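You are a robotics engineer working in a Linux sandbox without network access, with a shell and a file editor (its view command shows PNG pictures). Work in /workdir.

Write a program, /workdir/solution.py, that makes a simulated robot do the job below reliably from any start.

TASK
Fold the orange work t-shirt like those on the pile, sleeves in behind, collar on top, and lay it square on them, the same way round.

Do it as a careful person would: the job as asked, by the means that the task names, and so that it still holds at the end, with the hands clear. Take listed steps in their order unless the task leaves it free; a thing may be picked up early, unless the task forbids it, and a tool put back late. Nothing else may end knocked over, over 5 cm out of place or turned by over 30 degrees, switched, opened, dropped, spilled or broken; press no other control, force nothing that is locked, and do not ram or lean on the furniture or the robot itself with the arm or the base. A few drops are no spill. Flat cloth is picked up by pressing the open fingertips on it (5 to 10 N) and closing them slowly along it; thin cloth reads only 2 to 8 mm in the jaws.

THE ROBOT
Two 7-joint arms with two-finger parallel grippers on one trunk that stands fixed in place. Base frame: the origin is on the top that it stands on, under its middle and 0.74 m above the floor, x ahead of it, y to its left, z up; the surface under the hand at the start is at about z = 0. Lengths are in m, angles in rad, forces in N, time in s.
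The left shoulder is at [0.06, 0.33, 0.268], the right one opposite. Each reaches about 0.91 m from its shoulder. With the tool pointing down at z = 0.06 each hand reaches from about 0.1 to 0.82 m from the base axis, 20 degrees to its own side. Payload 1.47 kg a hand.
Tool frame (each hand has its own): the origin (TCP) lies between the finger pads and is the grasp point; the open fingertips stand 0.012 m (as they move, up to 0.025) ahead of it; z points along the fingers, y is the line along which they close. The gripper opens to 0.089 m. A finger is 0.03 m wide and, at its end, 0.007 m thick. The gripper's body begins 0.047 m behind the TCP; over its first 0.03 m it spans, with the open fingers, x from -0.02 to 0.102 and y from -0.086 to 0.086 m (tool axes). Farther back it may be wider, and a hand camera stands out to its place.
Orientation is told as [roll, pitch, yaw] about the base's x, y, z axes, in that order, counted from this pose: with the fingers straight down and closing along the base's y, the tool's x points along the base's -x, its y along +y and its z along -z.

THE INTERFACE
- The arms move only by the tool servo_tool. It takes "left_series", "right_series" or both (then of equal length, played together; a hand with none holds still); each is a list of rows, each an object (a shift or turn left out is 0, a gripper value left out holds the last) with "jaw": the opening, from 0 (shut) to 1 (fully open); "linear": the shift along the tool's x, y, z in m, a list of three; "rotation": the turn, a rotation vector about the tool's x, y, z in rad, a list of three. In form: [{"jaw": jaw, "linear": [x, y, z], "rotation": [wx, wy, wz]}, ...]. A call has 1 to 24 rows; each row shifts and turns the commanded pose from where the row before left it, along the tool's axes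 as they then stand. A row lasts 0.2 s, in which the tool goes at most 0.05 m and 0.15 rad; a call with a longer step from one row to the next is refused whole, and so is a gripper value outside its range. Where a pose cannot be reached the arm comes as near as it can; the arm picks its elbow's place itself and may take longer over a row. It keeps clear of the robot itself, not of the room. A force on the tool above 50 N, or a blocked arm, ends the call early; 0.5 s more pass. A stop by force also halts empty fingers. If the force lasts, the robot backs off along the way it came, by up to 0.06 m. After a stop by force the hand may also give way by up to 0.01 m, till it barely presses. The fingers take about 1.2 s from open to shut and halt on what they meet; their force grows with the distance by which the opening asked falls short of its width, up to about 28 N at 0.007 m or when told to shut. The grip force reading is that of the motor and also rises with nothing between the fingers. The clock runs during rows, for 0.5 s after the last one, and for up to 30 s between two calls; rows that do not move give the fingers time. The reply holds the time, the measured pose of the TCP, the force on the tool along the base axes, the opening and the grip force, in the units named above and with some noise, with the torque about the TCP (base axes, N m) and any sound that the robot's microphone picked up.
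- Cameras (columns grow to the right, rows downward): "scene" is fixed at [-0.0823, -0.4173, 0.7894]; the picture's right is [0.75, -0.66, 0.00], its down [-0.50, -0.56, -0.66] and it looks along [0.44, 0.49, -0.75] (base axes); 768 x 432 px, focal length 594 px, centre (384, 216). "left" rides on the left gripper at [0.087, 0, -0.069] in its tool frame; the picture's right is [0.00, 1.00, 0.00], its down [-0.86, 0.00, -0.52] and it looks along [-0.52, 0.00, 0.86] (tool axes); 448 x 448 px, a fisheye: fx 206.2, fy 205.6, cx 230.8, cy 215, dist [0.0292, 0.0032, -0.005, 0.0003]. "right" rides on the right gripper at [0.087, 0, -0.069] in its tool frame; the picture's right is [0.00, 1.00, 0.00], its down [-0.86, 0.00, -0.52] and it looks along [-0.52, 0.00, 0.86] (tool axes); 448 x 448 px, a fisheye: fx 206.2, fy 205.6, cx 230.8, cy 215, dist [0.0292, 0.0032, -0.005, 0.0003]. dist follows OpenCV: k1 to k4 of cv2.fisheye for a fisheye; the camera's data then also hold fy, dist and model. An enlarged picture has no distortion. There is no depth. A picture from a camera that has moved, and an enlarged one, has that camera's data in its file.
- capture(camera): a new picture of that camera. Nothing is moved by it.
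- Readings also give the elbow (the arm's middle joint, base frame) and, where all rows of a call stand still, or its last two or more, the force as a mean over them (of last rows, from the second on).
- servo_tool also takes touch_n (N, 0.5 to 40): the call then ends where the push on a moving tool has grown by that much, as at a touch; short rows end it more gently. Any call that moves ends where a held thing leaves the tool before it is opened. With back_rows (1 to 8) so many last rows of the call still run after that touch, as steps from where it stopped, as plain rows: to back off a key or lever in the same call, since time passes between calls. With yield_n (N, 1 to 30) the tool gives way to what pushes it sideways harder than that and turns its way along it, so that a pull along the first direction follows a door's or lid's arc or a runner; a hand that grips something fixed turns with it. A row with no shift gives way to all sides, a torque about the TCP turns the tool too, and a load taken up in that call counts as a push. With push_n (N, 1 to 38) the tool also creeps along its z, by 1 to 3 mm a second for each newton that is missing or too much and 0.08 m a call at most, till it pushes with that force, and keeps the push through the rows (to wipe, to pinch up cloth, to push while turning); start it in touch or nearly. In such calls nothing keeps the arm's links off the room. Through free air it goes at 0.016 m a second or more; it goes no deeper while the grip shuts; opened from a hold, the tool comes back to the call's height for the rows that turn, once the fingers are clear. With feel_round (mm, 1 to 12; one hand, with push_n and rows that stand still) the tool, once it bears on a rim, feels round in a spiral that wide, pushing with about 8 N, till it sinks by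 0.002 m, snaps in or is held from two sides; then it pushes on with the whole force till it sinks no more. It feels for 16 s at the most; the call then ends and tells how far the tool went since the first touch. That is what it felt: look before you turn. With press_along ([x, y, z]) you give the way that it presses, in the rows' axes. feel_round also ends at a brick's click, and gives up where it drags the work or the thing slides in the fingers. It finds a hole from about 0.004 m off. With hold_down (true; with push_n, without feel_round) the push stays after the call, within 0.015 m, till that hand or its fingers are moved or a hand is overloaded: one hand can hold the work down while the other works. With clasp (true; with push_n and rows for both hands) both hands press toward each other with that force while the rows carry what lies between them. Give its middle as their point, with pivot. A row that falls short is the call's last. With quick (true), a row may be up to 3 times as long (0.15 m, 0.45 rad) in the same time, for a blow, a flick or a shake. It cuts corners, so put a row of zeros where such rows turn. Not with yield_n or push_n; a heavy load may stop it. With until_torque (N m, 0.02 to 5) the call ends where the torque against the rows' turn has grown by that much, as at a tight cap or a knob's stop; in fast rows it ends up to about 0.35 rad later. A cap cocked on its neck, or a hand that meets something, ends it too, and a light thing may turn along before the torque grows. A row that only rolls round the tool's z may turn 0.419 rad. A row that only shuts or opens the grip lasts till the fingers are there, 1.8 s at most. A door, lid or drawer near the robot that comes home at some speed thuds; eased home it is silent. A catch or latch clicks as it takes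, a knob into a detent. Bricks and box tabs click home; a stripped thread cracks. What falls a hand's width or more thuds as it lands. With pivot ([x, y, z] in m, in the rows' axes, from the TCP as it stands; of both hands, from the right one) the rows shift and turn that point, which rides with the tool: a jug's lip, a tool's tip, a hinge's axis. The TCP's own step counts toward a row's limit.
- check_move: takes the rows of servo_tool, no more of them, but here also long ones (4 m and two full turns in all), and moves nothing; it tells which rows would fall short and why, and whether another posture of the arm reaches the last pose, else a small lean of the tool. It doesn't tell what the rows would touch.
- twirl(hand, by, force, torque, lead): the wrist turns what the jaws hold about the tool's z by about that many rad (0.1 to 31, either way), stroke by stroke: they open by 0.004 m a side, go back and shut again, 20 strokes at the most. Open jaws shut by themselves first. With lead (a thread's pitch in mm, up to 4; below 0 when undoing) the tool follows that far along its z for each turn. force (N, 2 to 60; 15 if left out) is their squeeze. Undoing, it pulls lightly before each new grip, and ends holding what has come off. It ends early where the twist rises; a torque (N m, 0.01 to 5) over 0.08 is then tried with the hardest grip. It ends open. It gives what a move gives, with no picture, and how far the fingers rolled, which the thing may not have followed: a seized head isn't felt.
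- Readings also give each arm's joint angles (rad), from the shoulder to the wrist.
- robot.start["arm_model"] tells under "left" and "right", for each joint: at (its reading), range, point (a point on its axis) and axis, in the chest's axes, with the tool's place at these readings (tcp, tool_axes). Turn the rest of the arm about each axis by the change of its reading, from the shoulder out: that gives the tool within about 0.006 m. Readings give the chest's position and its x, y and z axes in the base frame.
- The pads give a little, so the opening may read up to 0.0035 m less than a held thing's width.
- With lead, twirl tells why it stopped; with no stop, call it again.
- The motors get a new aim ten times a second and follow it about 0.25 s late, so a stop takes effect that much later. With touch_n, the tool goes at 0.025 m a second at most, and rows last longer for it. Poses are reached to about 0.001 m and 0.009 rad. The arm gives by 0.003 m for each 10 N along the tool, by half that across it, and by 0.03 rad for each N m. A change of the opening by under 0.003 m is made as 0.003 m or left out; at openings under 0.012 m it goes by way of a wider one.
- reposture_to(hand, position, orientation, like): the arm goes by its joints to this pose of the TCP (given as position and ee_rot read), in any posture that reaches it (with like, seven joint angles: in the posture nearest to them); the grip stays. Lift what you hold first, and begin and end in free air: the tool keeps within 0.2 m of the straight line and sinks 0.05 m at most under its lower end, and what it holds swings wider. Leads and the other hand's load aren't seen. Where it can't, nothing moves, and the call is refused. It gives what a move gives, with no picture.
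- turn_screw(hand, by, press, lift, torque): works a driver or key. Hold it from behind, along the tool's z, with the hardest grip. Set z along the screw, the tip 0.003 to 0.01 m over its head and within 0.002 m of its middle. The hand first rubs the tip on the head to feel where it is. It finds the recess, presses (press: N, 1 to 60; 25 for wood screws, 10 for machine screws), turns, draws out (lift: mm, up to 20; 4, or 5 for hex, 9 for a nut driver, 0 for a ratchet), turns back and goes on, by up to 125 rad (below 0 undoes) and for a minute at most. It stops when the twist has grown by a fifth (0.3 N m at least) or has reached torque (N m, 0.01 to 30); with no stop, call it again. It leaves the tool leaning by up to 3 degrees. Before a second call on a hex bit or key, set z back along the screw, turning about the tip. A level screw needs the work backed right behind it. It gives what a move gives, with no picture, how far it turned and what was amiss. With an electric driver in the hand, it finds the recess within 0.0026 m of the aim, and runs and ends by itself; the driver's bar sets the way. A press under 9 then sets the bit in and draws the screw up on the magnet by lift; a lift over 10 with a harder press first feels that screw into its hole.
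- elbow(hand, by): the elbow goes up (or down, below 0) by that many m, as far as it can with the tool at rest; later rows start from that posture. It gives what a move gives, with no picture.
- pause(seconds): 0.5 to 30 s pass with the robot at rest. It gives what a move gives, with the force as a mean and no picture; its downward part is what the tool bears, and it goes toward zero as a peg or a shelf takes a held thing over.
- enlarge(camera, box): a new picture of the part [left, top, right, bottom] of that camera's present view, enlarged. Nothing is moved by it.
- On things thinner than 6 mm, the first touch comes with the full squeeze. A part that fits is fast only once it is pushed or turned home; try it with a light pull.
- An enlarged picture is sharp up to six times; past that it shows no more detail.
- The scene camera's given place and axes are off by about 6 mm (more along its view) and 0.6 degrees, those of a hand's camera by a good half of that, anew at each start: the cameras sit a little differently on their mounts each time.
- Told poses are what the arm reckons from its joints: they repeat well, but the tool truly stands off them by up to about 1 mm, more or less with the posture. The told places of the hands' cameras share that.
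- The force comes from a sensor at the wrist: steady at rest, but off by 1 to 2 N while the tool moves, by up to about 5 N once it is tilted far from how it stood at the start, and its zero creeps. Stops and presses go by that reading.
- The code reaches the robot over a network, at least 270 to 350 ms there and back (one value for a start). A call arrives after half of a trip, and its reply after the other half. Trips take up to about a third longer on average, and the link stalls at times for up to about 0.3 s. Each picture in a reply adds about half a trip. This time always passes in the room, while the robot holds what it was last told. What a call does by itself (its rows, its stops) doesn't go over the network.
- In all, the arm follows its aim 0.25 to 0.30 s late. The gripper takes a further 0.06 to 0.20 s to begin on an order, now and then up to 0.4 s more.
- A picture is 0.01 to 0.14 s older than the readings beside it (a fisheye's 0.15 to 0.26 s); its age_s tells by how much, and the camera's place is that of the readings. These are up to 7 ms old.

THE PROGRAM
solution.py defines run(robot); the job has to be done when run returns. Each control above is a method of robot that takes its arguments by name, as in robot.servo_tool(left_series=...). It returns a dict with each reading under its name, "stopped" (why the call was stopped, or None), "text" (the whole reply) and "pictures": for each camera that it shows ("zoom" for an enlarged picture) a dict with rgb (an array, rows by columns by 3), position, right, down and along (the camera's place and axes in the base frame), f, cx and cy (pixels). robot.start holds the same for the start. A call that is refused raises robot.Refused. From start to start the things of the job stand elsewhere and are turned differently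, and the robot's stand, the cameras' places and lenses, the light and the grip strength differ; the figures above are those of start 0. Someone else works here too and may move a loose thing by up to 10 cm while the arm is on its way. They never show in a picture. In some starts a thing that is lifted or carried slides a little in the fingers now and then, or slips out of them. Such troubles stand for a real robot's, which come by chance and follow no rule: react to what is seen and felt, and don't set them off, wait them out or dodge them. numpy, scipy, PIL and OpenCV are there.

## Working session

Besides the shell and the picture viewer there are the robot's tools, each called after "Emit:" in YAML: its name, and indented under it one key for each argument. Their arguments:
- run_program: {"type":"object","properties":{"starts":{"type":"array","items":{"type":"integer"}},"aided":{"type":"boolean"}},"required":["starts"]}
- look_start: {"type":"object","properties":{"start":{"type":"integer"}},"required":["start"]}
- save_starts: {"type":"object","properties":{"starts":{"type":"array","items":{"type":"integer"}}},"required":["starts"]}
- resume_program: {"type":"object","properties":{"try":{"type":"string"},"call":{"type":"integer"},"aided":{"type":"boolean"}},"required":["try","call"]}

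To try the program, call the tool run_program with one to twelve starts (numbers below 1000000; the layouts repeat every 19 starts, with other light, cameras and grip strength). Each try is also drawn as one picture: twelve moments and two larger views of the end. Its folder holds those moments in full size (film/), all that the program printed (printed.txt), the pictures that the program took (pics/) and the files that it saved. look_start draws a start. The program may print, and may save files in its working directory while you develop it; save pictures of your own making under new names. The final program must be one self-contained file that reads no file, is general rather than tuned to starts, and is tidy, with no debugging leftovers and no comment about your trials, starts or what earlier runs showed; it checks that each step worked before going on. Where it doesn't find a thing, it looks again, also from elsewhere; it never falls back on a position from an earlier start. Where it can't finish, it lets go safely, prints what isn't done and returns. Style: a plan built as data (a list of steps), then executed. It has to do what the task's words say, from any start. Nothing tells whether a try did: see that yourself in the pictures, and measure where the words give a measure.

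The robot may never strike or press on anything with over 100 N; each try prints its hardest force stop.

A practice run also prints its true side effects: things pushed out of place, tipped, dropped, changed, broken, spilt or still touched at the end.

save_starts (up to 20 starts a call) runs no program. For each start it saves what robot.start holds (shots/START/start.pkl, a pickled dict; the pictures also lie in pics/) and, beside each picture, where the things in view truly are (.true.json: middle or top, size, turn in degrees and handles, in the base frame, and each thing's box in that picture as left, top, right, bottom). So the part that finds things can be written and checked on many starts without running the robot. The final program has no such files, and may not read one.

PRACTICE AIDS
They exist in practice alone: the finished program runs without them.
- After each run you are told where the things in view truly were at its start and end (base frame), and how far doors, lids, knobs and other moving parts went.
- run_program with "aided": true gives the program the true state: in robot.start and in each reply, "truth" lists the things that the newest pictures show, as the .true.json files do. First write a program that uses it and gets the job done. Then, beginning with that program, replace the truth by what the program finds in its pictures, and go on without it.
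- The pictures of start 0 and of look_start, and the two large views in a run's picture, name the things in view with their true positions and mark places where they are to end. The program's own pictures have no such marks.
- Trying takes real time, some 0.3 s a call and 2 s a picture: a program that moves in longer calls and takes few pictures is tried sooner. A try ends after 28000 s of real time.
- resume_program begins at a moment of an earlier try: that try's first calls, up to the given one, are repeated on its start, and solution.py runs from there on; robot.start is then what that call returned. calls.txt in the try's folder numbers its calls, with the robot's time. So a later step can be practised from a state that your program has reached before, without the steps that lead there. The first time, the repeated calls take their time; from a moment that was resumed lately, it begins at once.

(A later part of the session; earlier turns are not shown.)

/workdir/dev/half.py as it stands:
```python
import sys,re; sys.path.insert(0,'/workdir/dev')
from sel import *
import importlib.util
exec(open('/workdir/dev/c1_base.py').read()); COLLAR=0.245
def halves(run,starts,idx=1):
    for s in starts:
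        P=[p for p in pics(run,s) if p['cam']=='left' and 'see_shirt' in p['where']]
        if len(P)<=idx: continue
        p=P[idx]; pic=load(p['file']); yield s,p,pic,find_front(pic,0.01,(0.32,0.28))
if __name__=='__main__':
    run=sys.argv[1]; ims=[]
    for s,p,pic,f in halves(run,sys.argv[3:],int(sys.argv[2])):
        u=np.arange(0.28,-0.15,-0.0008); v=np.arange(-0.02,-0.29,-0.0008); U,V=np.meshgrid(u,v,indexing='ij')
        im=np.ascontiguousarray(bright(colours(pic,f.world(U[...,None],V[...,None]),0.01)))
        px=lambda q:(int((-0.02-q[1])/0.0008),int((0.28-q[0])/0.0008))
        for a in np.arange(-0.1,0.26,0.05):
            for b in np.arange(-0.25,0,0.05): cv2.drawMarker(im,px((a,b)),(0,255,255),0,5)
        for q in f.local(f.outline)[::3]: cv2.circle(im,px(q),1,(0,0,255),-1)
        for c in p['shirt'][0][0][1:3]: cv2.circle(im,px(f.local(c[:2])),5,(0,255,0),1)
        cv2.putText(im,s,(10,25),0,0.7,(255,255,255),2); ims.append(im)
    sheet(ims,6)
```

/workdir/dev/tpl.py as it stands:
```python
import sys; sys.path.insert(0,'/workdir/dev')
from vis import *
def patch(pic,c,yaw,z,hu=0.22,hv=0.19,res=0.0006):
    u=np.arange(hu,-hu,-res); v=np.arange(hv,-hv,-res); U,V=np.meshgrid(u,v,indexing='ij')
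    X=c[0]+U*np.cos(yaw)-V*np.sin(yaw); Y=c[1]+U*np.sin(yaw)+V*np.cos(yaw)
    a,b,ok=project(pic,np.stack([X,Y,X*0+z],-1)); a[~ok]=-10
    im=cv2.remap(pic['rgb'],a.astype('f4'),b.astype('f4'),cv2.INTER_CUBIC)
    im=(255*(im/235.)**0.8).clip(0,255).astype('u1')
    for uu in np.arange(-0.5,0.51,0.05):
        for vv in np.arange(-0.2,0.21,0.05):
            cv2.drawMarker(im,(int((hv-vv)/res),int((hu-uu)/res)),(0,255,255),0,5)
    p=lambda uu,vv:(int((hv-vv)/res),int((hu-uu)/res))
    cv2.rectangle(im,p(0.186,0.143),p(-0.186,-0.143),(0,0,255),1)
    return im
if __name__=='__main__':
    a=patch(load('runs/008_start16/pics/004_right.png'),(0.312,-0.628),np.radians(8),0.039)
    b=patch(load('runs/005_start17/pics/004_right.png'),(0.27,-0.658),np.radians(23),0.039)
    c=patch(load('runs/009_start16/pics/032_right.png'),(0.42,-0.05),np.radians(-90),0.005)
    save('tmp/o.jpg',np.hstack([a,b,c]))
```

```bash
cd /workdir; wc dev/c5_job.py; sed -n 1,420p dev/c5_job.py
```

```text
  407  2505 21121 dev/c5_job.py


# ---------------------------------------------------------------- the shirt and the pile

COLLAR = 0.245              # from the stripe to the top of the collar
HEM_WIDTH, CUFF_WIDTH = 0.49, 0.15
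PILE_HALF = (0.186, 0.143)
PILE_TOP = 0.039
PILE_STRIPE = -0.08         # from the pile's middle to its stripe
CREASE_Y = -0.005           # where the shirt is folded in half
DOCK = Frame((0.395, -0.2), 0.02)       # where both hands reach the pile
FARTHEST = 0.65             # no part of a hand goes farther toward the wall
CAMERA_OUT = 0.155          # how far a pushing hand's camera stands out behind it
PARKED = {"left": Pose((0.42, 0.2, 0.44), PI, WIDE), "right": Pose((0.38, -0.52, 0.36), PI, WIDE)}

T = dict(width=0.256, near=0.212, slant=0.06, far_z=0.452, give=dict(left=0.002, right=0.024), arc=0.75,
         vn=0.025, inn=0.022, gapn=0.05, stretch=0.004, half=0.338, apex=0.24,
         apart=0.184, spine_in=0.018, spine_gap=0.045, land=(0.195, 0.33), end=-0.15, end_z=0.04, draw=0.0)


@dataclass
class Grip:
    """A pinch at inset from a point on the cloth's edge. With all its plies caught, the opening reads least or more."""
    edge: np.ndarray
    inward: np.ndarray
    yaw: float
    inset: float = 0.016
    gap: float = 0.04
    least: float = 0.0015

    def spot(self):
        return self.edge + self.inset * self.inward

    def pose(self, hand, height):
        across = heading(self.yaw)
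        return Pose(at(self.spot(), height), self.yaw, self.gap, (needed_lean(hand, at(self.spot(), 0.02)) @ across) * across)

    def deeper(self):
        return replace(self, gap=min(self.gap + 0.01, 0.07), inset=self.inset + 0.005)


class Job:
    """What the steps share."""

    def __init__(self, robot):
        self.arms = Arms(robot)
        self.shirt = None
        self.home = self.pile = None
        self.stripe_on_pile = Frame((PILE_STRIPE, 0), 0.0)
        self.stack_top = PILE_TOP - 0.003

    def attempt(self, action, *arguments):
        """Whether the action goes through."""
        try:
            action(*arguments)
        except (Trouble, self.arms.robot.Refused):
            return False
        return True

    def search(self, hand, views, find, what):
        """Look from one view after another until find sees it."""
        for view in views:
            if distance(self.arms.pose[hand].point, view.point) > 0.01:
                self.arms.move({hand: [view]})
            found = find(self.arms.look(hand))
            if found is not None:
                return found
        raise Trouble(f"{what} was not found")

    def see_shirt(self, y, find, what):
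        views = [Pose((x, y + dy, z), PI, WIDE) for x, dy, z in ((0.43, 0, 0.44), (0.46, -0.08, 0.48), (0.40, 0.08, 0.48))]
        self.shirt = self.search("left", views, find, what)
        return self.shirt

    def see_stripe(self, near):
        """The front on top of the pile, seen from above a place near the pile's middle."""
        views = [Pose((min(near[0] + 0.08, 0.45) + dx, near[1] + dy, z), PI, WIDE)
                 for dx, dy, z in ((0, 0, 0.44), (-0.04, 0.1, 0.48), (-0.04, -0.1, 0.44))]
        return self.search("right", views, lambda picture: find_front(picture, self.stack_top, near, 0.26), "the pile")

    def see_pile(self, near):
        front, stripe = self.see_stripe(near), self.stripe_on_pile
        turned = Frame(front.origin, front.angle - stripe.angle)
        self.pile = Frame(turned.world(*-stripe.origin), turned.angle, front.outline)
        return self.pile

    def pinch(self, grips, by_way_of):
        """Hover, check the edges from close by, and pinch until each hand has all its plies."""
        arms, hands = self.arms, list(grips)
        arms.move({hand: by_way_of.get(hand, []) + [grips[hand].pose(hand, z) for z in (0.14, 0.09)] for hand in hands})
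        for hand, grip in grips.items():
            across_edge = Frame(grip.edge, angle_of(grip.inward))
            share = share_of_cloth(arms.look(hand), across_edge, (-0.025, 0.025), (-0.008, 0.008))
            require(0.1 < share < 0.9, "the shirt's edge is no longer where it was")
            grip.edge = grip.edge + (0.5 - share) * 0.05 * grip.inward
        self.press_and_shut(grips)
        for _ in range(2):
            grips = {hand: grip.deeper() for hand, grip in grips.items() if not grip.least < arms.width(hand) < 0.02}
            if grips:
                arms.move({hand: [arms.pose[hand].moved((0, 0, -0.02), opening=opening) for opening in (None, grip.gap)]
                           + [grip.pose(hand, 0.07)] for hand, grip in grips.items()})
                self.press_and_shut(grips)
        require(all(map(arms.grips_cloth, hands)), "a hand caught no cloth")
        arms.holding |= set(hands)

    def press_and_shut(self, grips):
        """Press the open fingertips on the cloth, shut them slowly along it, and lift a little."""
        arms = self.arms
        free = {hand: arms.push(hand) for hand in grips}
        down = {hand: grip.pose(hand, touch_height(grip.pose(hand, 0))) for hand, grip in grips.items()}
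        arms.move({hand: [pose.moved((0, 0, z)) for z in (0.035, 0.018, 0.009, 0.004, 0)] for hand, pose in down.items()})
        ways = {}
        for hand, grip in grips.items():
            ease = np.clip(0.0003 * (arms.push(hand) - free[hand] - 9), -0.001, 0.005)
            ways[hand] = [down[hand].moved((0, 0, ease), opening=grip.gap * share) for share in (1, 0.75, 0.5, 0, 0)]
            ways[hand] += [ways[hand][-1].moved((0, 0, z)) for z in (0.002, 0.012, 0.03)]
        try:
            arms.move(ways)
        except Slip:
            arms.move({hand: way[-1:] for hand, way in ways.items()})

    def carrier(self, stretch):
        """The middle between the hands, and a function that gives their poses for places of it and turns from now."""
        held = dict(self.arms.pose)
        middle = np.mean([held[hand].point[:2] for hand in HANDS], 0)

        def poses(*stations):
            ways = {hand: [] for hand in HANDS}
            for hand, pose in held.items():
                arm = pose.point[:2] - middle
                for xy, z, turn, *lean in stations:
                    point = at(xy + (np.linalg.norm(arm) + stretch) * heading(angle_of(arm) + turn), z)
                    ways[hand].append(Pose(point, pose.yaw + turn, None, needed_lean(hand, point) + (sum(lean), 0)))
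            return ways
        return middle, poses

    def shove(self, side, goal):
        """Steer the pile to goal with the open fingers against its side; side is the push's direction on it."""
        pile, arms = self.pile, self.arms
        way, turn = goal.origin - pile.origin, goal.angle - pile.angle
        length = np.linalg.norm(way)
        share = np.linspace(0, 1, int(np.ceil(length / 0.02)) + 1)
        swerve = np.clip(wrap(angle_of(way) - side - pile.angle - turn / 2, 0), -0.5 * length, 0.5 * length)
        yaws = pile.angle + side + turn * share + 6 * share * (1 - share) * swerve
        ahead = heading(yaws).T
        track = np.vstack([(0, 0), np.cumsum((ahead[1:] + ahead[:-1]) / 2 * length * share[1], 0)])
        track = pile.origin + track + share[:, None] * (way - track[-1])
        behind = PILE_HALF[round(side / QUARTER) % 2] + 0.016
        aside = np.clip(-0.016 * turn / length, -0.035, 0.035)
        if (track[0] - (behind + CAMERA_OUT) * ahead[0])[0] > FARTHEST:
            yaws -= PI

        def pose(n, clear=0.0, z=0.0165):
            return Pose(at(track[n] - (behind + clear) * ahead[n] + aside * left_of(ahead[n]), z), yaws[n], WIDE, 0.16 * ahead[n])

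        def above(n, yaw):
            return Pose(at(np.clip(pose(n).point[:2], (0.3, -1), (0.45, 1)), 0.27), (yaw + 2 * yaws[n]) / 3, WIDE)

        arms.move({"right": [above(0, arms.pose["right"].yaw), pose(0, 0.018, 0.14), pose(0, 0.018, 0.085)]})
        arms.move({"right": [pose(0, 0.018, 0.022)]}, touch_n=8)
        arms.move({"right": [pose(0, 0.016), pose(0, 0.006)] + [pose(n) for n in range(len(track))]
                   + [pose(-1, clear) for clear in (0, 0.012, 0.025)]})
        arms.move({"right": [pose(-1, 0.025, 0.14), above(-1, PI)]})
        self.see_pile(goal.origin)

    def stand_back(self):
        """Set down what is held, let go, and take the hands up and apart."""
        arms = self.arms
        arms.pose = {hand: arms.measured(hand) for hand in HANDS}
        arms.holding.clear()
        high = [hand for hand in HANDS if arms.grips_cloth(hand) and arms.pose[hand].point[2] > 0.1]
        if high:
            self.attempt(arms.move, {hand: [Pose(at(arms.pose[hand].point, 0.09), arms.pose[hand].yaw)] for hand in high})
        self.attempt(arms.move, {hand: [pose.moved((0, 0, rise), opening=max(0.04, arms.width(hand))) for rise in (0, max(0, 0.2 - pose.point[2]))]
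                                 for hand, pose in arms.pose.items()})
        apart = {hand: Pose((np.clip(pose.point[0], 0.26, 0.48), PARKED[hand].point[1], 0.3), (pose.yaw + PI) / 2)
                 for hand, pose in arms.pose.items()}
        self.attempt(arms.move, {hand: [apart[hand], PARKED[hand]] for hand in HANDS})


# ---------------------------------------------------------------- the steps

def spread_out(job):
    """Take the shirt by one shoulder and by the hem below it, let it hang, and draw it out flat."""
    arms = job.arms
    views = [Pose((0.40, 0.0, 0.42), 3.0, WIDE), Pose((0.44, -0.1, 0.46), PI), Pose((0.42, 0.12, 0.46), 2.6)]
    arms.move({"left": views[:1], "right": [PARKED["right"]]})
    outline, cuff = job.search("left", views, lambda picture: find_edge(picture, CUFF_WIDTH), "the sleeve")
    edge, inward = edge_at(outline, cuff, 0.18)
    yaw = wrap(angle_of(inward), PI + 0.3, PI)
    views = [Pose((0.30, 0.17, 0.36), 2.6), Pose((0.30, 0.08, 0.42), 2.6), Pose((0.34, 0.2, 0.44), 2.3)]
    arms.move({"left": views[:1]})
    job.pinch({"right": Grip(edge, inward, yaw, inset=0.018)}, {})
    arms.move({"right": [Pose((0.50, -0.19, 0.16), yaw - 0.4), Pose((0.55, -0.16, 0.34), 2.3)]}, step=0.04)

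    outline, corner = job.search("left", views, lambda picture: find_edge(picture, HEM_WIDTH), "the hem")
    flap = next((d for d in np.arange(0.10, 0.2, 0.01) if edge_at(outline, corner, -d)[0][1] > -0.17), 0.2)
    edge, inward = edge_at(outline, corner, -flap)
    job.pinch({"left": Grip(edge, inward, wrap(angle_of(inward), 2.7, PI))}, {})

    def hem(x, z, lean=None):
        return Pose((x, 0.42, z), QUARTER, lean=lean)

    def shoulder(x, z, lean=None):
        return Pose((x, -0.166, z), QUARTER, lean=lean)

    arms.move({"left": [Pose((0.30, 0.17, 0.22), 2.0), Pose((0.34, 0.35, 0.42), QUARTER), hem(0.36, 0.69 - flap)],
               "right": [Pose((0.45, -0.18, 0.38), 1.9), shoulder(0.36, 0.5), shoulder(0.36, 0.654)]})
    arms.move({"left": [hem(0.50, 0.61 - flap), hem(0.595, 0.52 - flap, (0.45, 0)), hem(0.141 + flap, 0.032)],
               "right": [shoulder(0.50, 0.574), shoulder(0.595, 0.484, (0.45, 0)), shoulder(0.167, 0.032)]}, step=0.035)
    arms.let_go({"left": [Pose((0.45, 0.25, 0.30), 2.3)], "right": [Pose((0.24, -0.26, 0.22), QUARTER)]})


def lies_open(job):
    shirt = job.see_shirt(0.04, lambda picture: find_front(picture, 0.005, (0.38, 0.02), 0.2), "the shirt's front")
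    hem = shirt.span(0, 0.14)[0]
    require(abs(shirt.angle + QUARTER) < 0.5 and hem < -0.36 and np.ptp(shirt.span(1, hem + 0.1)) > 0.36, "the shirt does not lie open")


def neck_of(shirt):
    """The middle between the collar's two tips, across the shirt."""
    u, v = shirt.local(shirt.outline).T
    return np.mean([v[np.argmax(np.where(np.abs(v - tip) < 0.06, u, -1))] for tip in (-0.075, 0.075)])


def turn_over(job):
    """Hang the shirt from its far fold line and draw it out face down, with that side folded onto its back."""
    arms, shirt = job.arms, job.shirt
    hem = shirt.span(0, 0.14)[0]
    at_hem = np.clip(shirt.span(1, hem + 0.04)[1] - (HEM_WIDTH - T["width"]) / 2 + 0.012, 0.115, 0.165)
    at_shoulder = neck_of(shirt) + T["width"] / 2 + 0.012
    hem, shoulder = shirt.span(0, at_hem)[0], shirt.span(0, at_shoulder)[1]
    yaw = wrap(shirt.angle + PI, QUARTER)
    job.pinch({"left": Grip(shirt.world(hem, at_hem), shirt.u, yaw, 0.022, 0.05, least=0.0031),
               "right": Grip(shirt.world(shoulder, at_shoulder), -shirt.u, yaw, least=0.0026)},
              {"left": [Pose((0.46, 0.3, 0.3), 2.2)], "right": [Pose((0.36, -0.22, 0.2), QUARTER)]})
    turn = QUARTER - T["slant"] - angle_of(arms.pose["left"].point - arms.pose["right"].point)
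    middle, poses = job.carrier(0.004)
    y = 0.42 - (shoulder - hem) / 2
    arms.move(poses(((0.40, middle[1]), 0.2, turn), ((0.33, y), 0.42, turn), ((0.36, y), 0.57, turn)))
    arms.move(poses(((0.52, y), 0.53, turn), ((0.60, y), T["far_z"], turn, 0.4), ((T["near"], y), 0.03, turn)), step=0.035)
    arms.let_go({"left": [Pose((0.42, 0.25, 0.30), 2.3)], "right": [Pose((0.32, -0.42, 0.25), 2.0)]})


def lies_face_down(job, narrowest=0.31, widest=0.42):
    shirt = job.see_shirt(0.08, lambda picture: find_back(picture, (0.38, 0.09)), "the shirt's back")
    breadths = [np.ptp(shirt.span(1, u)) for u in (-0.26, -0.16, 0.0)]
    require(np.ptp(shirt.span(0, 0)) > 0.6 and narrowest < min(breadths) and max(breadths) < widest, "the sides are not folded as they should be")


def fold_far_side(job):
    """Take the far side by the hem and the sleeve, and lay it onto the back."""
    arms, shirt = job.arms, job.shirt.fitted(0)
    points = shirt.local(shirt.outline)
    along = {"left": shirt.span(0, 0.3)[0] + 0.024, "right": points[np.argmax(points @ (0.5, 1)), 0] - 0.025}
    edges = {hand: shirt.world(u, shirt.span(1, u)[1]) for hand, u in along.items()}
    yaw = wrap(shirt.angle + PI, QUARTER)
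    job.pinch({hand: Grip(edge, -shirt.v, yaw, max(0.016, edge[0] - 0.575), least=0.0026) for hand, edge in edges.items()},
              {"left": [Pose((0.46, 0.3, 0.3), 2.2)], "right": [Pose((0.42, -0.22, 0.22), QUARTER)]})
    ways = {}
    for hand, taut in zip(HANDS, (-0.002, 0.002)):
        u, v = shirt.local(arms.pose[hand].point[:2])
        travel = 2 * (T["width"] - v) + T["give"][hand]
        top = 0.01 + T["arc"] * (v - T["width"])
        ways[hand] = [Pose(at(shirt.world(u + taut, v + share * travel), z), yaw)
                      for share, z in ((0.4, top), (0.6, top), (0.9, 0.05), (1, 0.038))]
    arms.move(ways, step=0.02)
    arms.let_go({"left": [Pose((0.42, 0.25, 0.30), 2.3)], "right": [Pose((0.32, -0.42, 0.25), 2.3)]})


def lies_as_strip(job):
    lies_face_down(job, 0.21, 0.31)


def fold_in_half(job):
    """Take the shirt by its shoulders, draw it along to the crease's place, and lay the collar half over the hem half."""
    arms, shirt = job.arms, job.shirt
    top = np.mean([shirt.span(0, v)[1] for v in np.linspace(-0.09, 0.09, 9)])
    near, far = shirt.span(1, top - 0.06)
    yaw = wrap(shirt.angle - QUARTER, PI)
    job.pinch({hand: Grip(shirt.world(shirt.span(0, v)[1], v), -shirt.u, yaw, T["inn"], T["gapn"], least=0.0024)
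               for hand, v in (("left", far - T["vn"]), ("right", near + T["vn"]))},
              {"left": [Pose((0.48, 0.05, 0.26), yaw)], "right": [Pose((0.26, -0.34, 0.22), yaw)]})
    T["peek"](job)
    crease = top - T["half"]
    drag = max(0.0, shirt.world(crease, 0)[1] - CREASE_Y)
    ways = {}
    for hand, taut in zip(HANDS, (T["stretch"], -T["stretch"])):
        u, v = shirt.local(arms.pose[hand].point[:2])
        travel = 2 * (crease - 0.017 - u)
        ways[hand] = [Pose(at(shirt.world(u + drag + share * travel, v + taut), z), yaw, lean=(-0.15, 0) if hand == "left" and share > 0.5 else None)
                      for share, z in ((0, 0.055), (0.12, 0.09), (0.42, T["apex"]), (0.6, T["apex"]), (0.93, 0.075), (1, 0.048), (0.985, 0.042))]
    arms.move({hand: way[:1] for hand, way in ways.items()}, step=0.03)
    arms.move({hand: way[1:] for hand, way in ways.items()}, step=0.035)
    T["peek"](job)
    arms.let_go({"left": [Pose((0.50, 0.3, 0.26), PI)], "right": [Pose((0.24, 0.0, 0.2), yaw), Pose((0.42, -0.25, 0.3), PI)]})


def lies_folded(job):
    beside_pile = -2.0 if job.pile is None else job.pile.origin[1] + PILE_HALF[1] + 0.018
    shirt = job.see_shirt(0.17, lambda picture: find_front(picture, 0.018, (0.36, 0.11), 0.16, beside_pile), "the folded shirt")
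    crease = shirt.span(0, 0)[0]
    require(abs(shirt.angle - QUARTER) < 0.5 and -0.17 < crease < -0.05 and np.ptp(shirt.span(1, crease + 0.04)) < 0.34,
            "the shirt is not folded in half as it should be")


def fetch_pile(job):
    """Slide the pile out from beside the right arm's foot, and then along to the dock."""
    dock = Frame((DOCK.origin[0], min(DOCK.origin[1], job.shirt.outline[:, 1].min() - PILE_HALF[1] - 0.04)), DOCK.angle)
    job.see_pile(job.see_pile((0.26, -0.62) if job.pile is None else job.pile.origin).origin)
    job.home = job.home or job.pile
    for _ in range(4):
        pile = job.pile
        if dock.origin[1] - pile.origin[1] < 0.03:
            break
        if pile.origin[0] < dock.origin[0] - 0.04:
            angle = np.clip(0, pile.angle - 0.2, pile.angle + 0.2)
            way = heading((pile.angle + angle) / 2)
            job.shove(0, Frame(pile.origin + (dock.origin[0] - 0.012 - pile.origin[0]) / way[0] * way, angle))
        else:
            job.shove(QUARTER, dock)


def pile_is_docked(job):
    require(job.pile is not None and distance(job.pile.origin, DOCK.origin) < 0.09, "the pile is not in reach of both hands")
    lies_folded(job)


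def lay_on_pile(job):
    """Hang the folded shirt from its crease, turn it, and draw it over the pile from the collar's end."""
    arms, pile, shirt = job.arms, job.pile, job.shirt
    middle = shirt.span(1, shirt.span(0, 0)[0] + 0.04).mean()
    edges = {hand: shirt.world(shirt.span(0, v)[0], v) for hand, v in zip(HANDS, middle + T["apart"] * np.array([0.5, -0.5]))}
    yaw = wrap(shirt.angle + QUARTER, PI)
    job.pinch({hand: Grip(edge, shirt.u, yaw, T["spine_in"], T["spine_gap"], least=0.004) for hand, edge in edges.items()},
              {"left": [Pose((0.24, 0.15, 0.3), yaw)], "right": [Pose((0.48, -0.1, 0.26), yaw)]})
    T["peek"](job)
    turn = pile.angle - shirt.angle
    start, poses = job.carrier(0.002)
    hung, over = start + (0, 0.07), pile.world(0.1, 0)
    arms.move(poses((start + (0, 0.04), 0.14, 0), (start + (0, 0.11), 0.33, 0), (hung, 0.44, 0)), step=0.04)
    T["peek"](job, "scene")
    behind = pile.world(T["land"][0], 0)
    arms.move(poses(*[(hung + share * (over - hung), 0.44, share * turn) for share in np.linspace(0, 1, 15)[1:]]))
    arms.move(poses((behind, PILE_TOP + 0.39, turn, 0.3), (behind, PILE_TOP + T["land"][1], turn, 0.3)), step=0.03)
    T["peek"](job, "scene")
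    arms.move(poses((pile.world(T["end"], 0), PILE_TOP + T["end_z"], turn)), step=0.03)
    T["peek"](job)
    arms.let_go({"left": [Pose((0.40, 0.1, 0.3), 2.3), PARKED["left"]], "right": [Pose((0.36, -0.32, 0.27), 2.3)]}, -T["draw"] * pile.u)


def lies_on_pile(job):
    pile = job.pile
    front = job.search("right", [Pose((0.45 + dx, pile.origin[1] + dy, 0.44), PI, WIDE) for dx, dy in ((0, 0), (-0.04, -0.1))],
                       lambda picture: find_front(picture, PILE_TOP + 0.014, pile.origin, 0.16), "the shirt on the pile")
    job.stripe_on_pile, job.stack_top = Frame(pile.local(front.origin), front.angle - pile.angle), PILE_TOP + 0.014
    job.pile = Frame(pile.origin, pile.angle, front.outline)


def return_pile(job):
    """Slide the pile back past the right arm's foot, and then to the place where it stood."""
    home = job.home
    for _ in range(6):
        pile = job.pile
        ahead, aside = pile.local(home.origin)
        if aside < -0.1:
            out = max(0.0, (0.29 - home.origin[0]) / home.u[0])
            job.shove(3 * QUARTER, Frame(home.world(out, 0), min(home.angle, 0.12)))
        elif ahead < -0.012:
            job.shove(PI, home)
        elif aside > 0.015:
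            job.shove(QUARTER, home)
        elif ahead > 0.015:
            job.shove(0, home)
        elif np.hypot(ahead, aside) > 0.035:
            job.shove(3 * QUARTER, home)
        else:
            break


def pile_is_home(job):
    pile = job.see_pile(job.pile.origin)
    require(distance(pile.origin, job.home.origin) < 0.04 and abs(pile.angle - job.home.angle) < 0.35, "the pile is not where it stood")


PLAN = [
    ("spread the shirt out", spread_out, lies_open),
    ("turn it over and fold one side in", turn_over, lies_face_down),
    ("fold the other side in", fold_far_side, lies_as_strip),
    ("fold it in half", fold_in_half, lies_folded),
    ("slide the pile over", fetch_pile, pile_is_docked),
    ("lay the shirt on the pile", lay_on_pile, lies_on_pile),
    ("slide the pile back", return_pile, pile_is_home),
]


def run(robot):
    job = Job(robot)
    for name, step, check in PLAN:
        try:
            job.attempt(job.arms.raise_elbows)
            step(job)
            check(job)
        except Trouble as trouble:
            print(f"Not done: {name} ({trouble})")
            job.stand_back()
            return
```

```bash
cd /workdir; ls runs | tail -15; ls runs/026* | head -30; cat dev/view.py; cat dev/sel.py
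```

```text
024_start8
024_start9
025_start3
026_start0
026_start1
026_start10
026_start12
026_start14
026_start15
026_start16
026_start18
026_start6
026_start7
026_start8
026_start9
runs/026_start0:
calls.txt
film
film.png
log.txt
pics
printed.txt
solution.py

runs/026_start1:
calls.txt
film
film.png
log.txt
pics
printed.txt
solution.py

runs/026_start10:
calls.txt
film
film.png
log.txt
pics
printed.txt
solution.py

runs/026_start12:
calls.txt
film
import sys,re; sys.path.insert(0,'/workdir/dev')
from half import *
def starts_of(run):
    ds=glob.glob('/workdir/runs/%s_start*'%run)
    def key(d):
        t=open(d+'/printed.txt').read().split() if os.path.exists(d+'/printed.txt') else []
        return (int(t[1]) if t[:1]==['variant'] else 0, int(d.split('start')[-1]))
    return [d.split('start')[-1] for d in sorted(ds,key=key)]
import os
def half_im(p,label,r=0.0016):
    pic=load(p['file']); f=find_front(pic,0.01,(0.32,0.28)) or Frame((0.32,0.28),0)
    u=np.arange(0.28,-0.15,-r); v=np.arange(0.29,-0.29,-r); U,V=np.meshgrid(u,v,indexing='ij')
    im=np.ascontiguousarray(bright(colours(pic,f.world(U[...,None],V[...,None]),0.01)))
    px=lambda q:(int((0.29-q[1])/r),int((0.28-q[0])/r))
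    for a in np.arange(-0.1,0.26,0.1):
        for b in np.arange(-0.25,0.26,0.1): cv2.drawMarker(im,px((a,b)),(0,255,255),0,5)
    for c in (p['shirt'][0][0][:4] if p['shirt'] else []): cv2.circle(im,px(f.local(c[:2])),4,(0,255,0),1)
    cv2.putText(im,label,(10,25),0,0.7,(255,255,255),2); return im
def stacks(run,s):
    """(picture, pile centre, angle) for each look at the finished stack at the dock"""
    out=[]; P=iter(pics(run,s)); pile=None
    for l in open('/workdir/runs/%s_start%s/log.txt'%(run,s)):
        if l.startswith('SEEN see_pile'): pile=(eval(re.search(r'\[.*?\]',l).group()),np.radians(float(re.search(r'(\S+) deg',l).group(1))))
        if l.startswith('PIC'):
            p=next(P,None)
            if p and re.search('see_stripe.*(fold_onto_pile|see_stack|check_stack)',p['where']): out.append((p,)+pile)
    return out
if __name__=='__main__':
    mode,run=sys.argv[1:3]; S=sys.argv[3:] or starts_of(run); ims=[]
    for s in S:
        if mode in('half','halves'):
            P=[p for p in pics(run,s) if p['cam']=='left' and 'see_shirt' in p['where']]
            if len(P)>1: ims+=[half_im(p,s) for p in ((P[1],P[-1]) if mode=='half' else P[1:])]
        if mode in('stack','stacks'):
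            for p,c,a in stacks(run,s)[-1 if mode=='stack' else 0:]:
                im=np.ascontiguousarray(bright(patch(load(p['file']),c,a,0.05,0.26,0.21,0.0011))); cv2.putText(im,s,(20,30),0,0.7,(255,255,255),2); ims.append(im)
    sheet(ims,4)
import sys, glob, re; sys.path.insert(0,'/workdir/dev')
from vis import *
from tpl import patch
def pics(run,s):
    d='/workdir/runs/%s_start%s/'%(run,s); out=[]
    fs={c:sorted(glob.glob(d+'pics/*_%s.png'%c))[1:] for c in ('left','right','scene')}
    for l in open(d+'log.txt'):
        if l.startswith('PIC'):
            h,p,t=l.split('|'); _,c,n,w=h.split()
            if int(n)<len(fs[c]): out.append(dict(cam=c,file=fs[c][int(n)],where=w,pile=eval(p),shirt=eval(t)))
    return out
def sheet(ims,cols):
    H=max(i.shape[0] for i in ims); W=max(i.shape[1] for i in ims)
    ims=[np.pad(i,((0,H-i.shape[0]),(0,W-i.shape[1]),(0,0))) for i in ims]
    while len(ims)%cols: ims.append(ims[0]*0)
    save('/workdir/tmp/o.jpg',np.vstack([np.hstack(ims[i:i+cols]) for i in range(0,len(ims),cols)]))
def bright(im): return np.clip(255*(im/max(np.percentile(im,97),120)*0.9)**0.9,0,255).astype('u1')
if __name__=='__main__':
    # sel.py mode run cols cam pattern index starts...   mode: raw | pile | top:x0,x1,y0,y1,res
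    mode,run,cols,cam,pat,idx=sys.argv[1:7]; ims=[]
    for s in sys.argv[7:]:
        P=[p for p in pics(run,s) if p['cam'] in cam.split(',') and re.search(pat,p['where'])]
        for i in eval(idx+','):
            if not -len(P)<=i<len(P): continue
            p=P[i]; pic=load(p['file'])
            if mode=='raw': im=pic['rgb']
            elif mode=='pile':
                if not p['pile']: continue
                c,a=max(p['pile'],key=lambda t:t[0][2]); im=patch(pic,c,np.radians(a),0.05,0.26,0.21,0.0011)
            else:
                x0,x1,y0,y1,res=eval(mode[4:]); im=grid(ortho(pic,0.005,x0,x1,y0,y1,res),x1,y1,res)
            im=np.ascontiguousarray(bright(im))
            cv2.putText(im,'%s:%s'%(s,p['file'].split('/')[-1][:-4]),(30,30),0,0.6,(255,255,255),2); ims.append(im)
    sheet(ims,int(cols))
```

```bash
cd /workdir; python3 dev/sel.py pile 026 3 right lies_on_pile 0 0 6 12 15 16 9 10 8 && cp tmp/o.jpg tmp/a.jpg; grep -h "PIC" runs/026_start0/log.txt | cut -c1-400 | tail -20
```

```text
PIC left 11 lies_folded:666/_run_code:88 | [] | [([[0.395, 0.3, 0.007], [0.456, 0.281, 0.009], [0.49, 0.218, 0.01], [0.428, 0.285, 0.018]], [0.352, 0.391, 0.002], 0.04)]
PIC right 6 see_stripe:444/see_pile:447 | [([0.266, -0.59, 0.029], -16.0), ([0.269, -0.58, 0.009], -19.0)] | [([[0.395, 0.3, 0.007], [0.456, 0.281, 0.009], [0.49, 0.218, 0.01], [0.428, 0.285, 0.018]], [0.352, 0.391, 0.002], 0.04)]
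PIC right 7 see_stripe:444/see_pile:447 | [([0.266, -0.59, 0.029], -16.0), ([0.269, -0.58, 0.009], -19.0)] | [([[0.395, 0.3, 0.007], [0.456, 0.281, 0.009], [0.49, 0.218, 0.01], [0.428, 0.285, 0.018]], [0.352, 0.391, 0.002], 0.04)]
PIC right 8 see_stripe:444/see_pile:447 | [([0.385, -0.599, 0.029], -1.0), ([0.391, -0.598, 0.009], -4.0)] | [([[0.395, 0.3, 0.007], [0.456, 0.281, 0.009], [0.49, 0.218, 0.01], [0.428, 0.285, 0.018]], [0.352, 0.391, 0.002], 0.04)]
PIC right 9 see_stripe:444/see_pile:447 | [([0.392, -0.201, 0.029], 2.0), ([0.395, -0.197, 0.009], 2.0)] | [([[0.395, 0.3, 0.007], [0.456, 0.281, 0.009], [0.49, 0.218, 0.01], [0.428, 0.285, 0.018]], [0.352, 0.391, 0.002], 0.04)]
PIC left 12 lies_folded:666/pile_is_docked:691 | [([0.392, -0.201, 0.029], 2.0), ([0.395, -0.197, 0.009], 2.0)] | [([[0.395, 0.3, 0.007], [0.456, 0.281, 0.009], [0.49, 0.218, 0.01], [0.428, 0.285, 0.018]], [0.352, 0.391, 0.002], 0.04)]
PIC left 13 pinch:458/lay_on_pile:700 | [([0.392, -0.201, 0.029], 2.0), ([0.395, -0.197, 0.009], 2.0)] | [([[0.395, 0.3, 0.007], [0.456, 0.281, 0.009], [0.49, 0.218, 0.01], [0.428, 0.285, 0.018]], [0.352, 0.391, 0.002], 0.04)]
PIC right 10 pinch:458/lay_on_pile:700 | [([0.392, -0.201, 0.029], 2.0), ([0.395, -0.197, 0.009], 2.0)] | [([[0.395, 0.3, 0.007], [0.456, 0.281, 0.009], [0.49, 0.218, 0.01], [0.428, 0.285, 0.018]], [0.352, 0.391, 0.002], 0.04)]
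PIC left 14 _peek:818/lay_on_pile:702 | [([0.392, -0.201, 0.029], 2.0), ([0.395, -0.197, 0.009], 2.0)] | [([[0.393, 0.288, 0.007], [0.455, 0.269, 0.01], [0.489, 0.206, 0.01], [0.429, 0.27, 0.019]], [0.351, 0.389, 0.002], 0.058)]
PIC right 11 _peek:818/lay_on_pile:702 | [([0.392, -0.201, 0.029], 2.0), ([0.395, -0.197, 0.009], 2.0)] | [([[0.393, 0.288, 0.007], [0.455, 0.269, 0.01], [0.489, 0.206, 0.01], [0.429, 0.27, 0.019]], [0.351, 0.389, 0.002], 0.058)]
PIC scene 0 _peek:818/lay_on_pile:707 | [] | [([[0.346, 0.13, 0.147], [0.469, 0.118, 0.169], [0.449, 0.1, 0.128], [0.385, 0.129, 0.149]], [0.346, 0.163, 0.069], 0.441)]
PIC scene 1 _peek:818/lay_on_pile:711 | [([0.392, -0.201, 0.029], 2.0), ([0.395, -0.197, 0.009], 2.0)] | [([[0.625, -0.159, 0.085], [0.598, -0.263, 0.097], [0.585, -0.235, 0.058], [0.635, -0.191, 0.086]], [0.658, -0.138, 0.01], 0.375)]
PIC left 15 _peek:818/lay_on_pile:713 | [([0.392, -0.201, 0.029], 2.0), ([0.395, -0.197, 0.009], 2.0)] | [([[0.494, -0.192, 0.057], [0.438, -0.28, 0.057], [0.498, -0.248, 0.041], [0.512, -0.21, 0.041]], [0.585, -0.185, 0.024], 0.079)]
PIC right 12 _peek:818/lay_on_pile:713 | [([0.392, -0.201, 0.029], 2.0), ([0.395, -0.197, 0.009], 2.0)] | [([[0.494, -0.192, 0.057], [0.438, -0.28, 0.057], [0.498, -0.248, 0.041], [0.512, -0.21, 0.041]], [0.585, -0.185, 0.024], 0.079)]
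PIC right 13 lies_on_pile:719/_run_code:88 | [([0.392, -0.201, 0.029], 2.0)] | [([[0.494, -0.192, 0.057], [0.439, -0.28, 0.057], [0.498, -0.248, 0.041], [0.512, -0.21, 0.041]], [0.585, -0.185, 0.024], 0.076)]
PIC left 16 _peek:818/side_views:831 | [([0.392, -0.201, 0.029], 2.0), ([0.395, -0.197, 0.009], 2.0)] | [([[0.494, -0.192, 0.057], [0.439, -0.28, 0.057], [0.498, -0.248, 0.041], [0.512, -0.21, 0.041]], [0.585, -0.185, 0.024], 0.076)]
PIC right 14 _peek:818/side_views:831 | [([0.392, -0.201, 0.029], 2.0), ([0.395, -0.197, 0.009], 2.0)] | [([[0.494, -0.192, 0.057], [0.439, -0.28, 0.057], [0.498, -0.248, 0.041], [0.512, -0.21, 0.041]], [0.585, -0.185, 0.024], 0.076)]
PIC right 15 see_stripe:444/see_pile:447 | [([0.291, -0.594, 0.029], -16.0), ([0.293, -0.59, 0.009], -17.0)] | [([[0.392, -0.617, 0.058], [0.311, -0.684, 0.057], [0.377, -0.672, 0.041], [0.402, -0.64, 0.041]], [0.479, -0.639, 0.024], 0.075)]
PIC right 16 see_stripe:444/see_pile:447 | [([0.267, -0.591, 0.029], -17.0), ([0.274, -0.589, 0.009], -18.0)] | [([[0.367, -0.615, 0.058], [0.286, -0.681, 0.057], [0.352, -0.67, 0.041], [0.377, -0.639, 0.041]], [0.455, -0.639, 0.024], 0.075)]
PIC right 17 see_stripe:444/see_pile:447 | [([0.267, -0.591, 0.029], -17.0), ([0.274, -0.589, 0.009], -18.0)] | [([[0.367, -0.615, 0.058], [0.286, -0.681, 0.057], [0.352, -0.67, 0.041], [0.377, -0.639, 0.041]], [0.455, -0.639, 0.024], 0.075)]
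```

View /workdir/tmp/a.jpg

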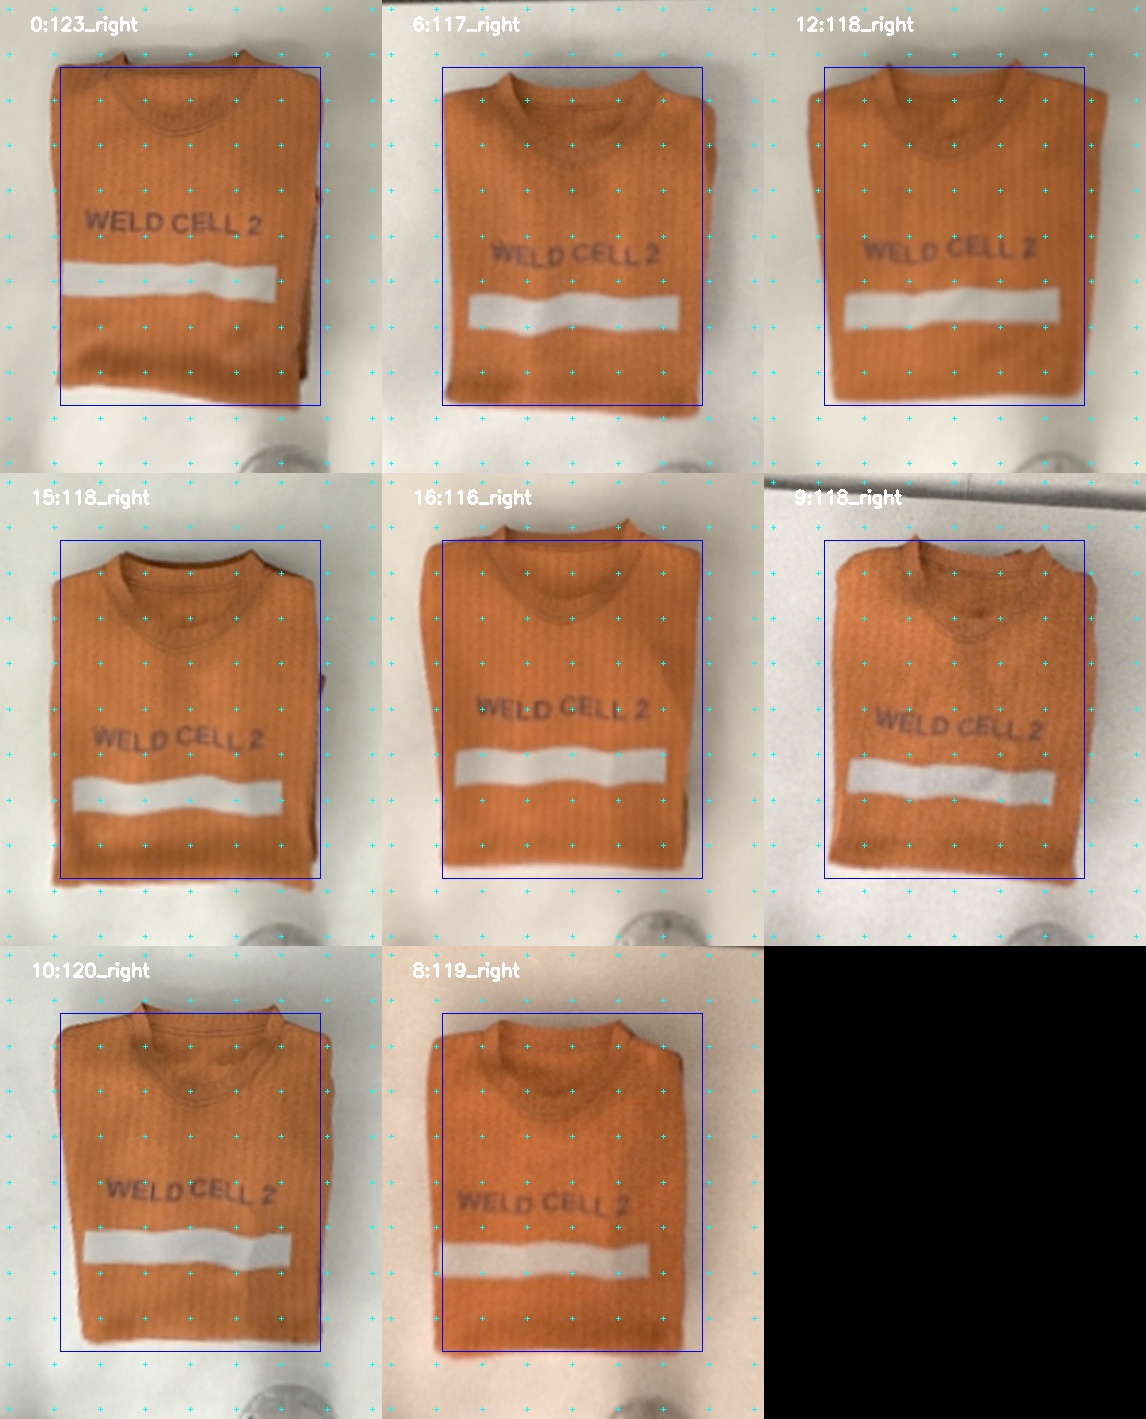

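```bash
cd /workdir; python3 dev/sel.py raw 026 4 left,right side_views 0,1 0 6 12 15 16 9 10 8 && cp tmp/o.jpg tmp/a.jpg; for s in 0 6 12 15 16 9 10 8; do echo "--- $s"; tail -12 runs/026_start$s/printed.txt | cut -c1-700; done | head -60
```

```text
--- 0
variant 0 {}
--- 6
variant 2 {'end_z': 0.05, 'draw': 0.03, 'width': 0.268, 'near': 0.205, 'far_z': 0.457}
--- 12
variant 3 {'end_z': 0.033, 'draw': 0.03, 'apex': 0.18}
--- 15
variant 5 {'end_z': 0.06, 'land': (0.19, 0.35), 'width': 0.268, 'near': 0.205, 'far_z': 0.457}
--- 16
variant 6 {'apart': 0.2, 'end_z': 0.04, 'draw': 0.04, 'end': -0.14, 'stretch': 0.007}
--- 9
variant 8 {'spine_in': 0.024, 'spine_gap': 0.056, 'draw': 0.03, 'end': -0.145, 'end_z': 0.045}
--- 10
variant 10 {'end_z': 0.05, 'draw': 0.03, 'land': (0.195, 0.29), 'apex': 0.28}
--- 8
variant 11 {'draw': 0.03, 'vn': 0.02, 'width': 0.268, 'near': 0.205, 'far_z': 0.457}
```

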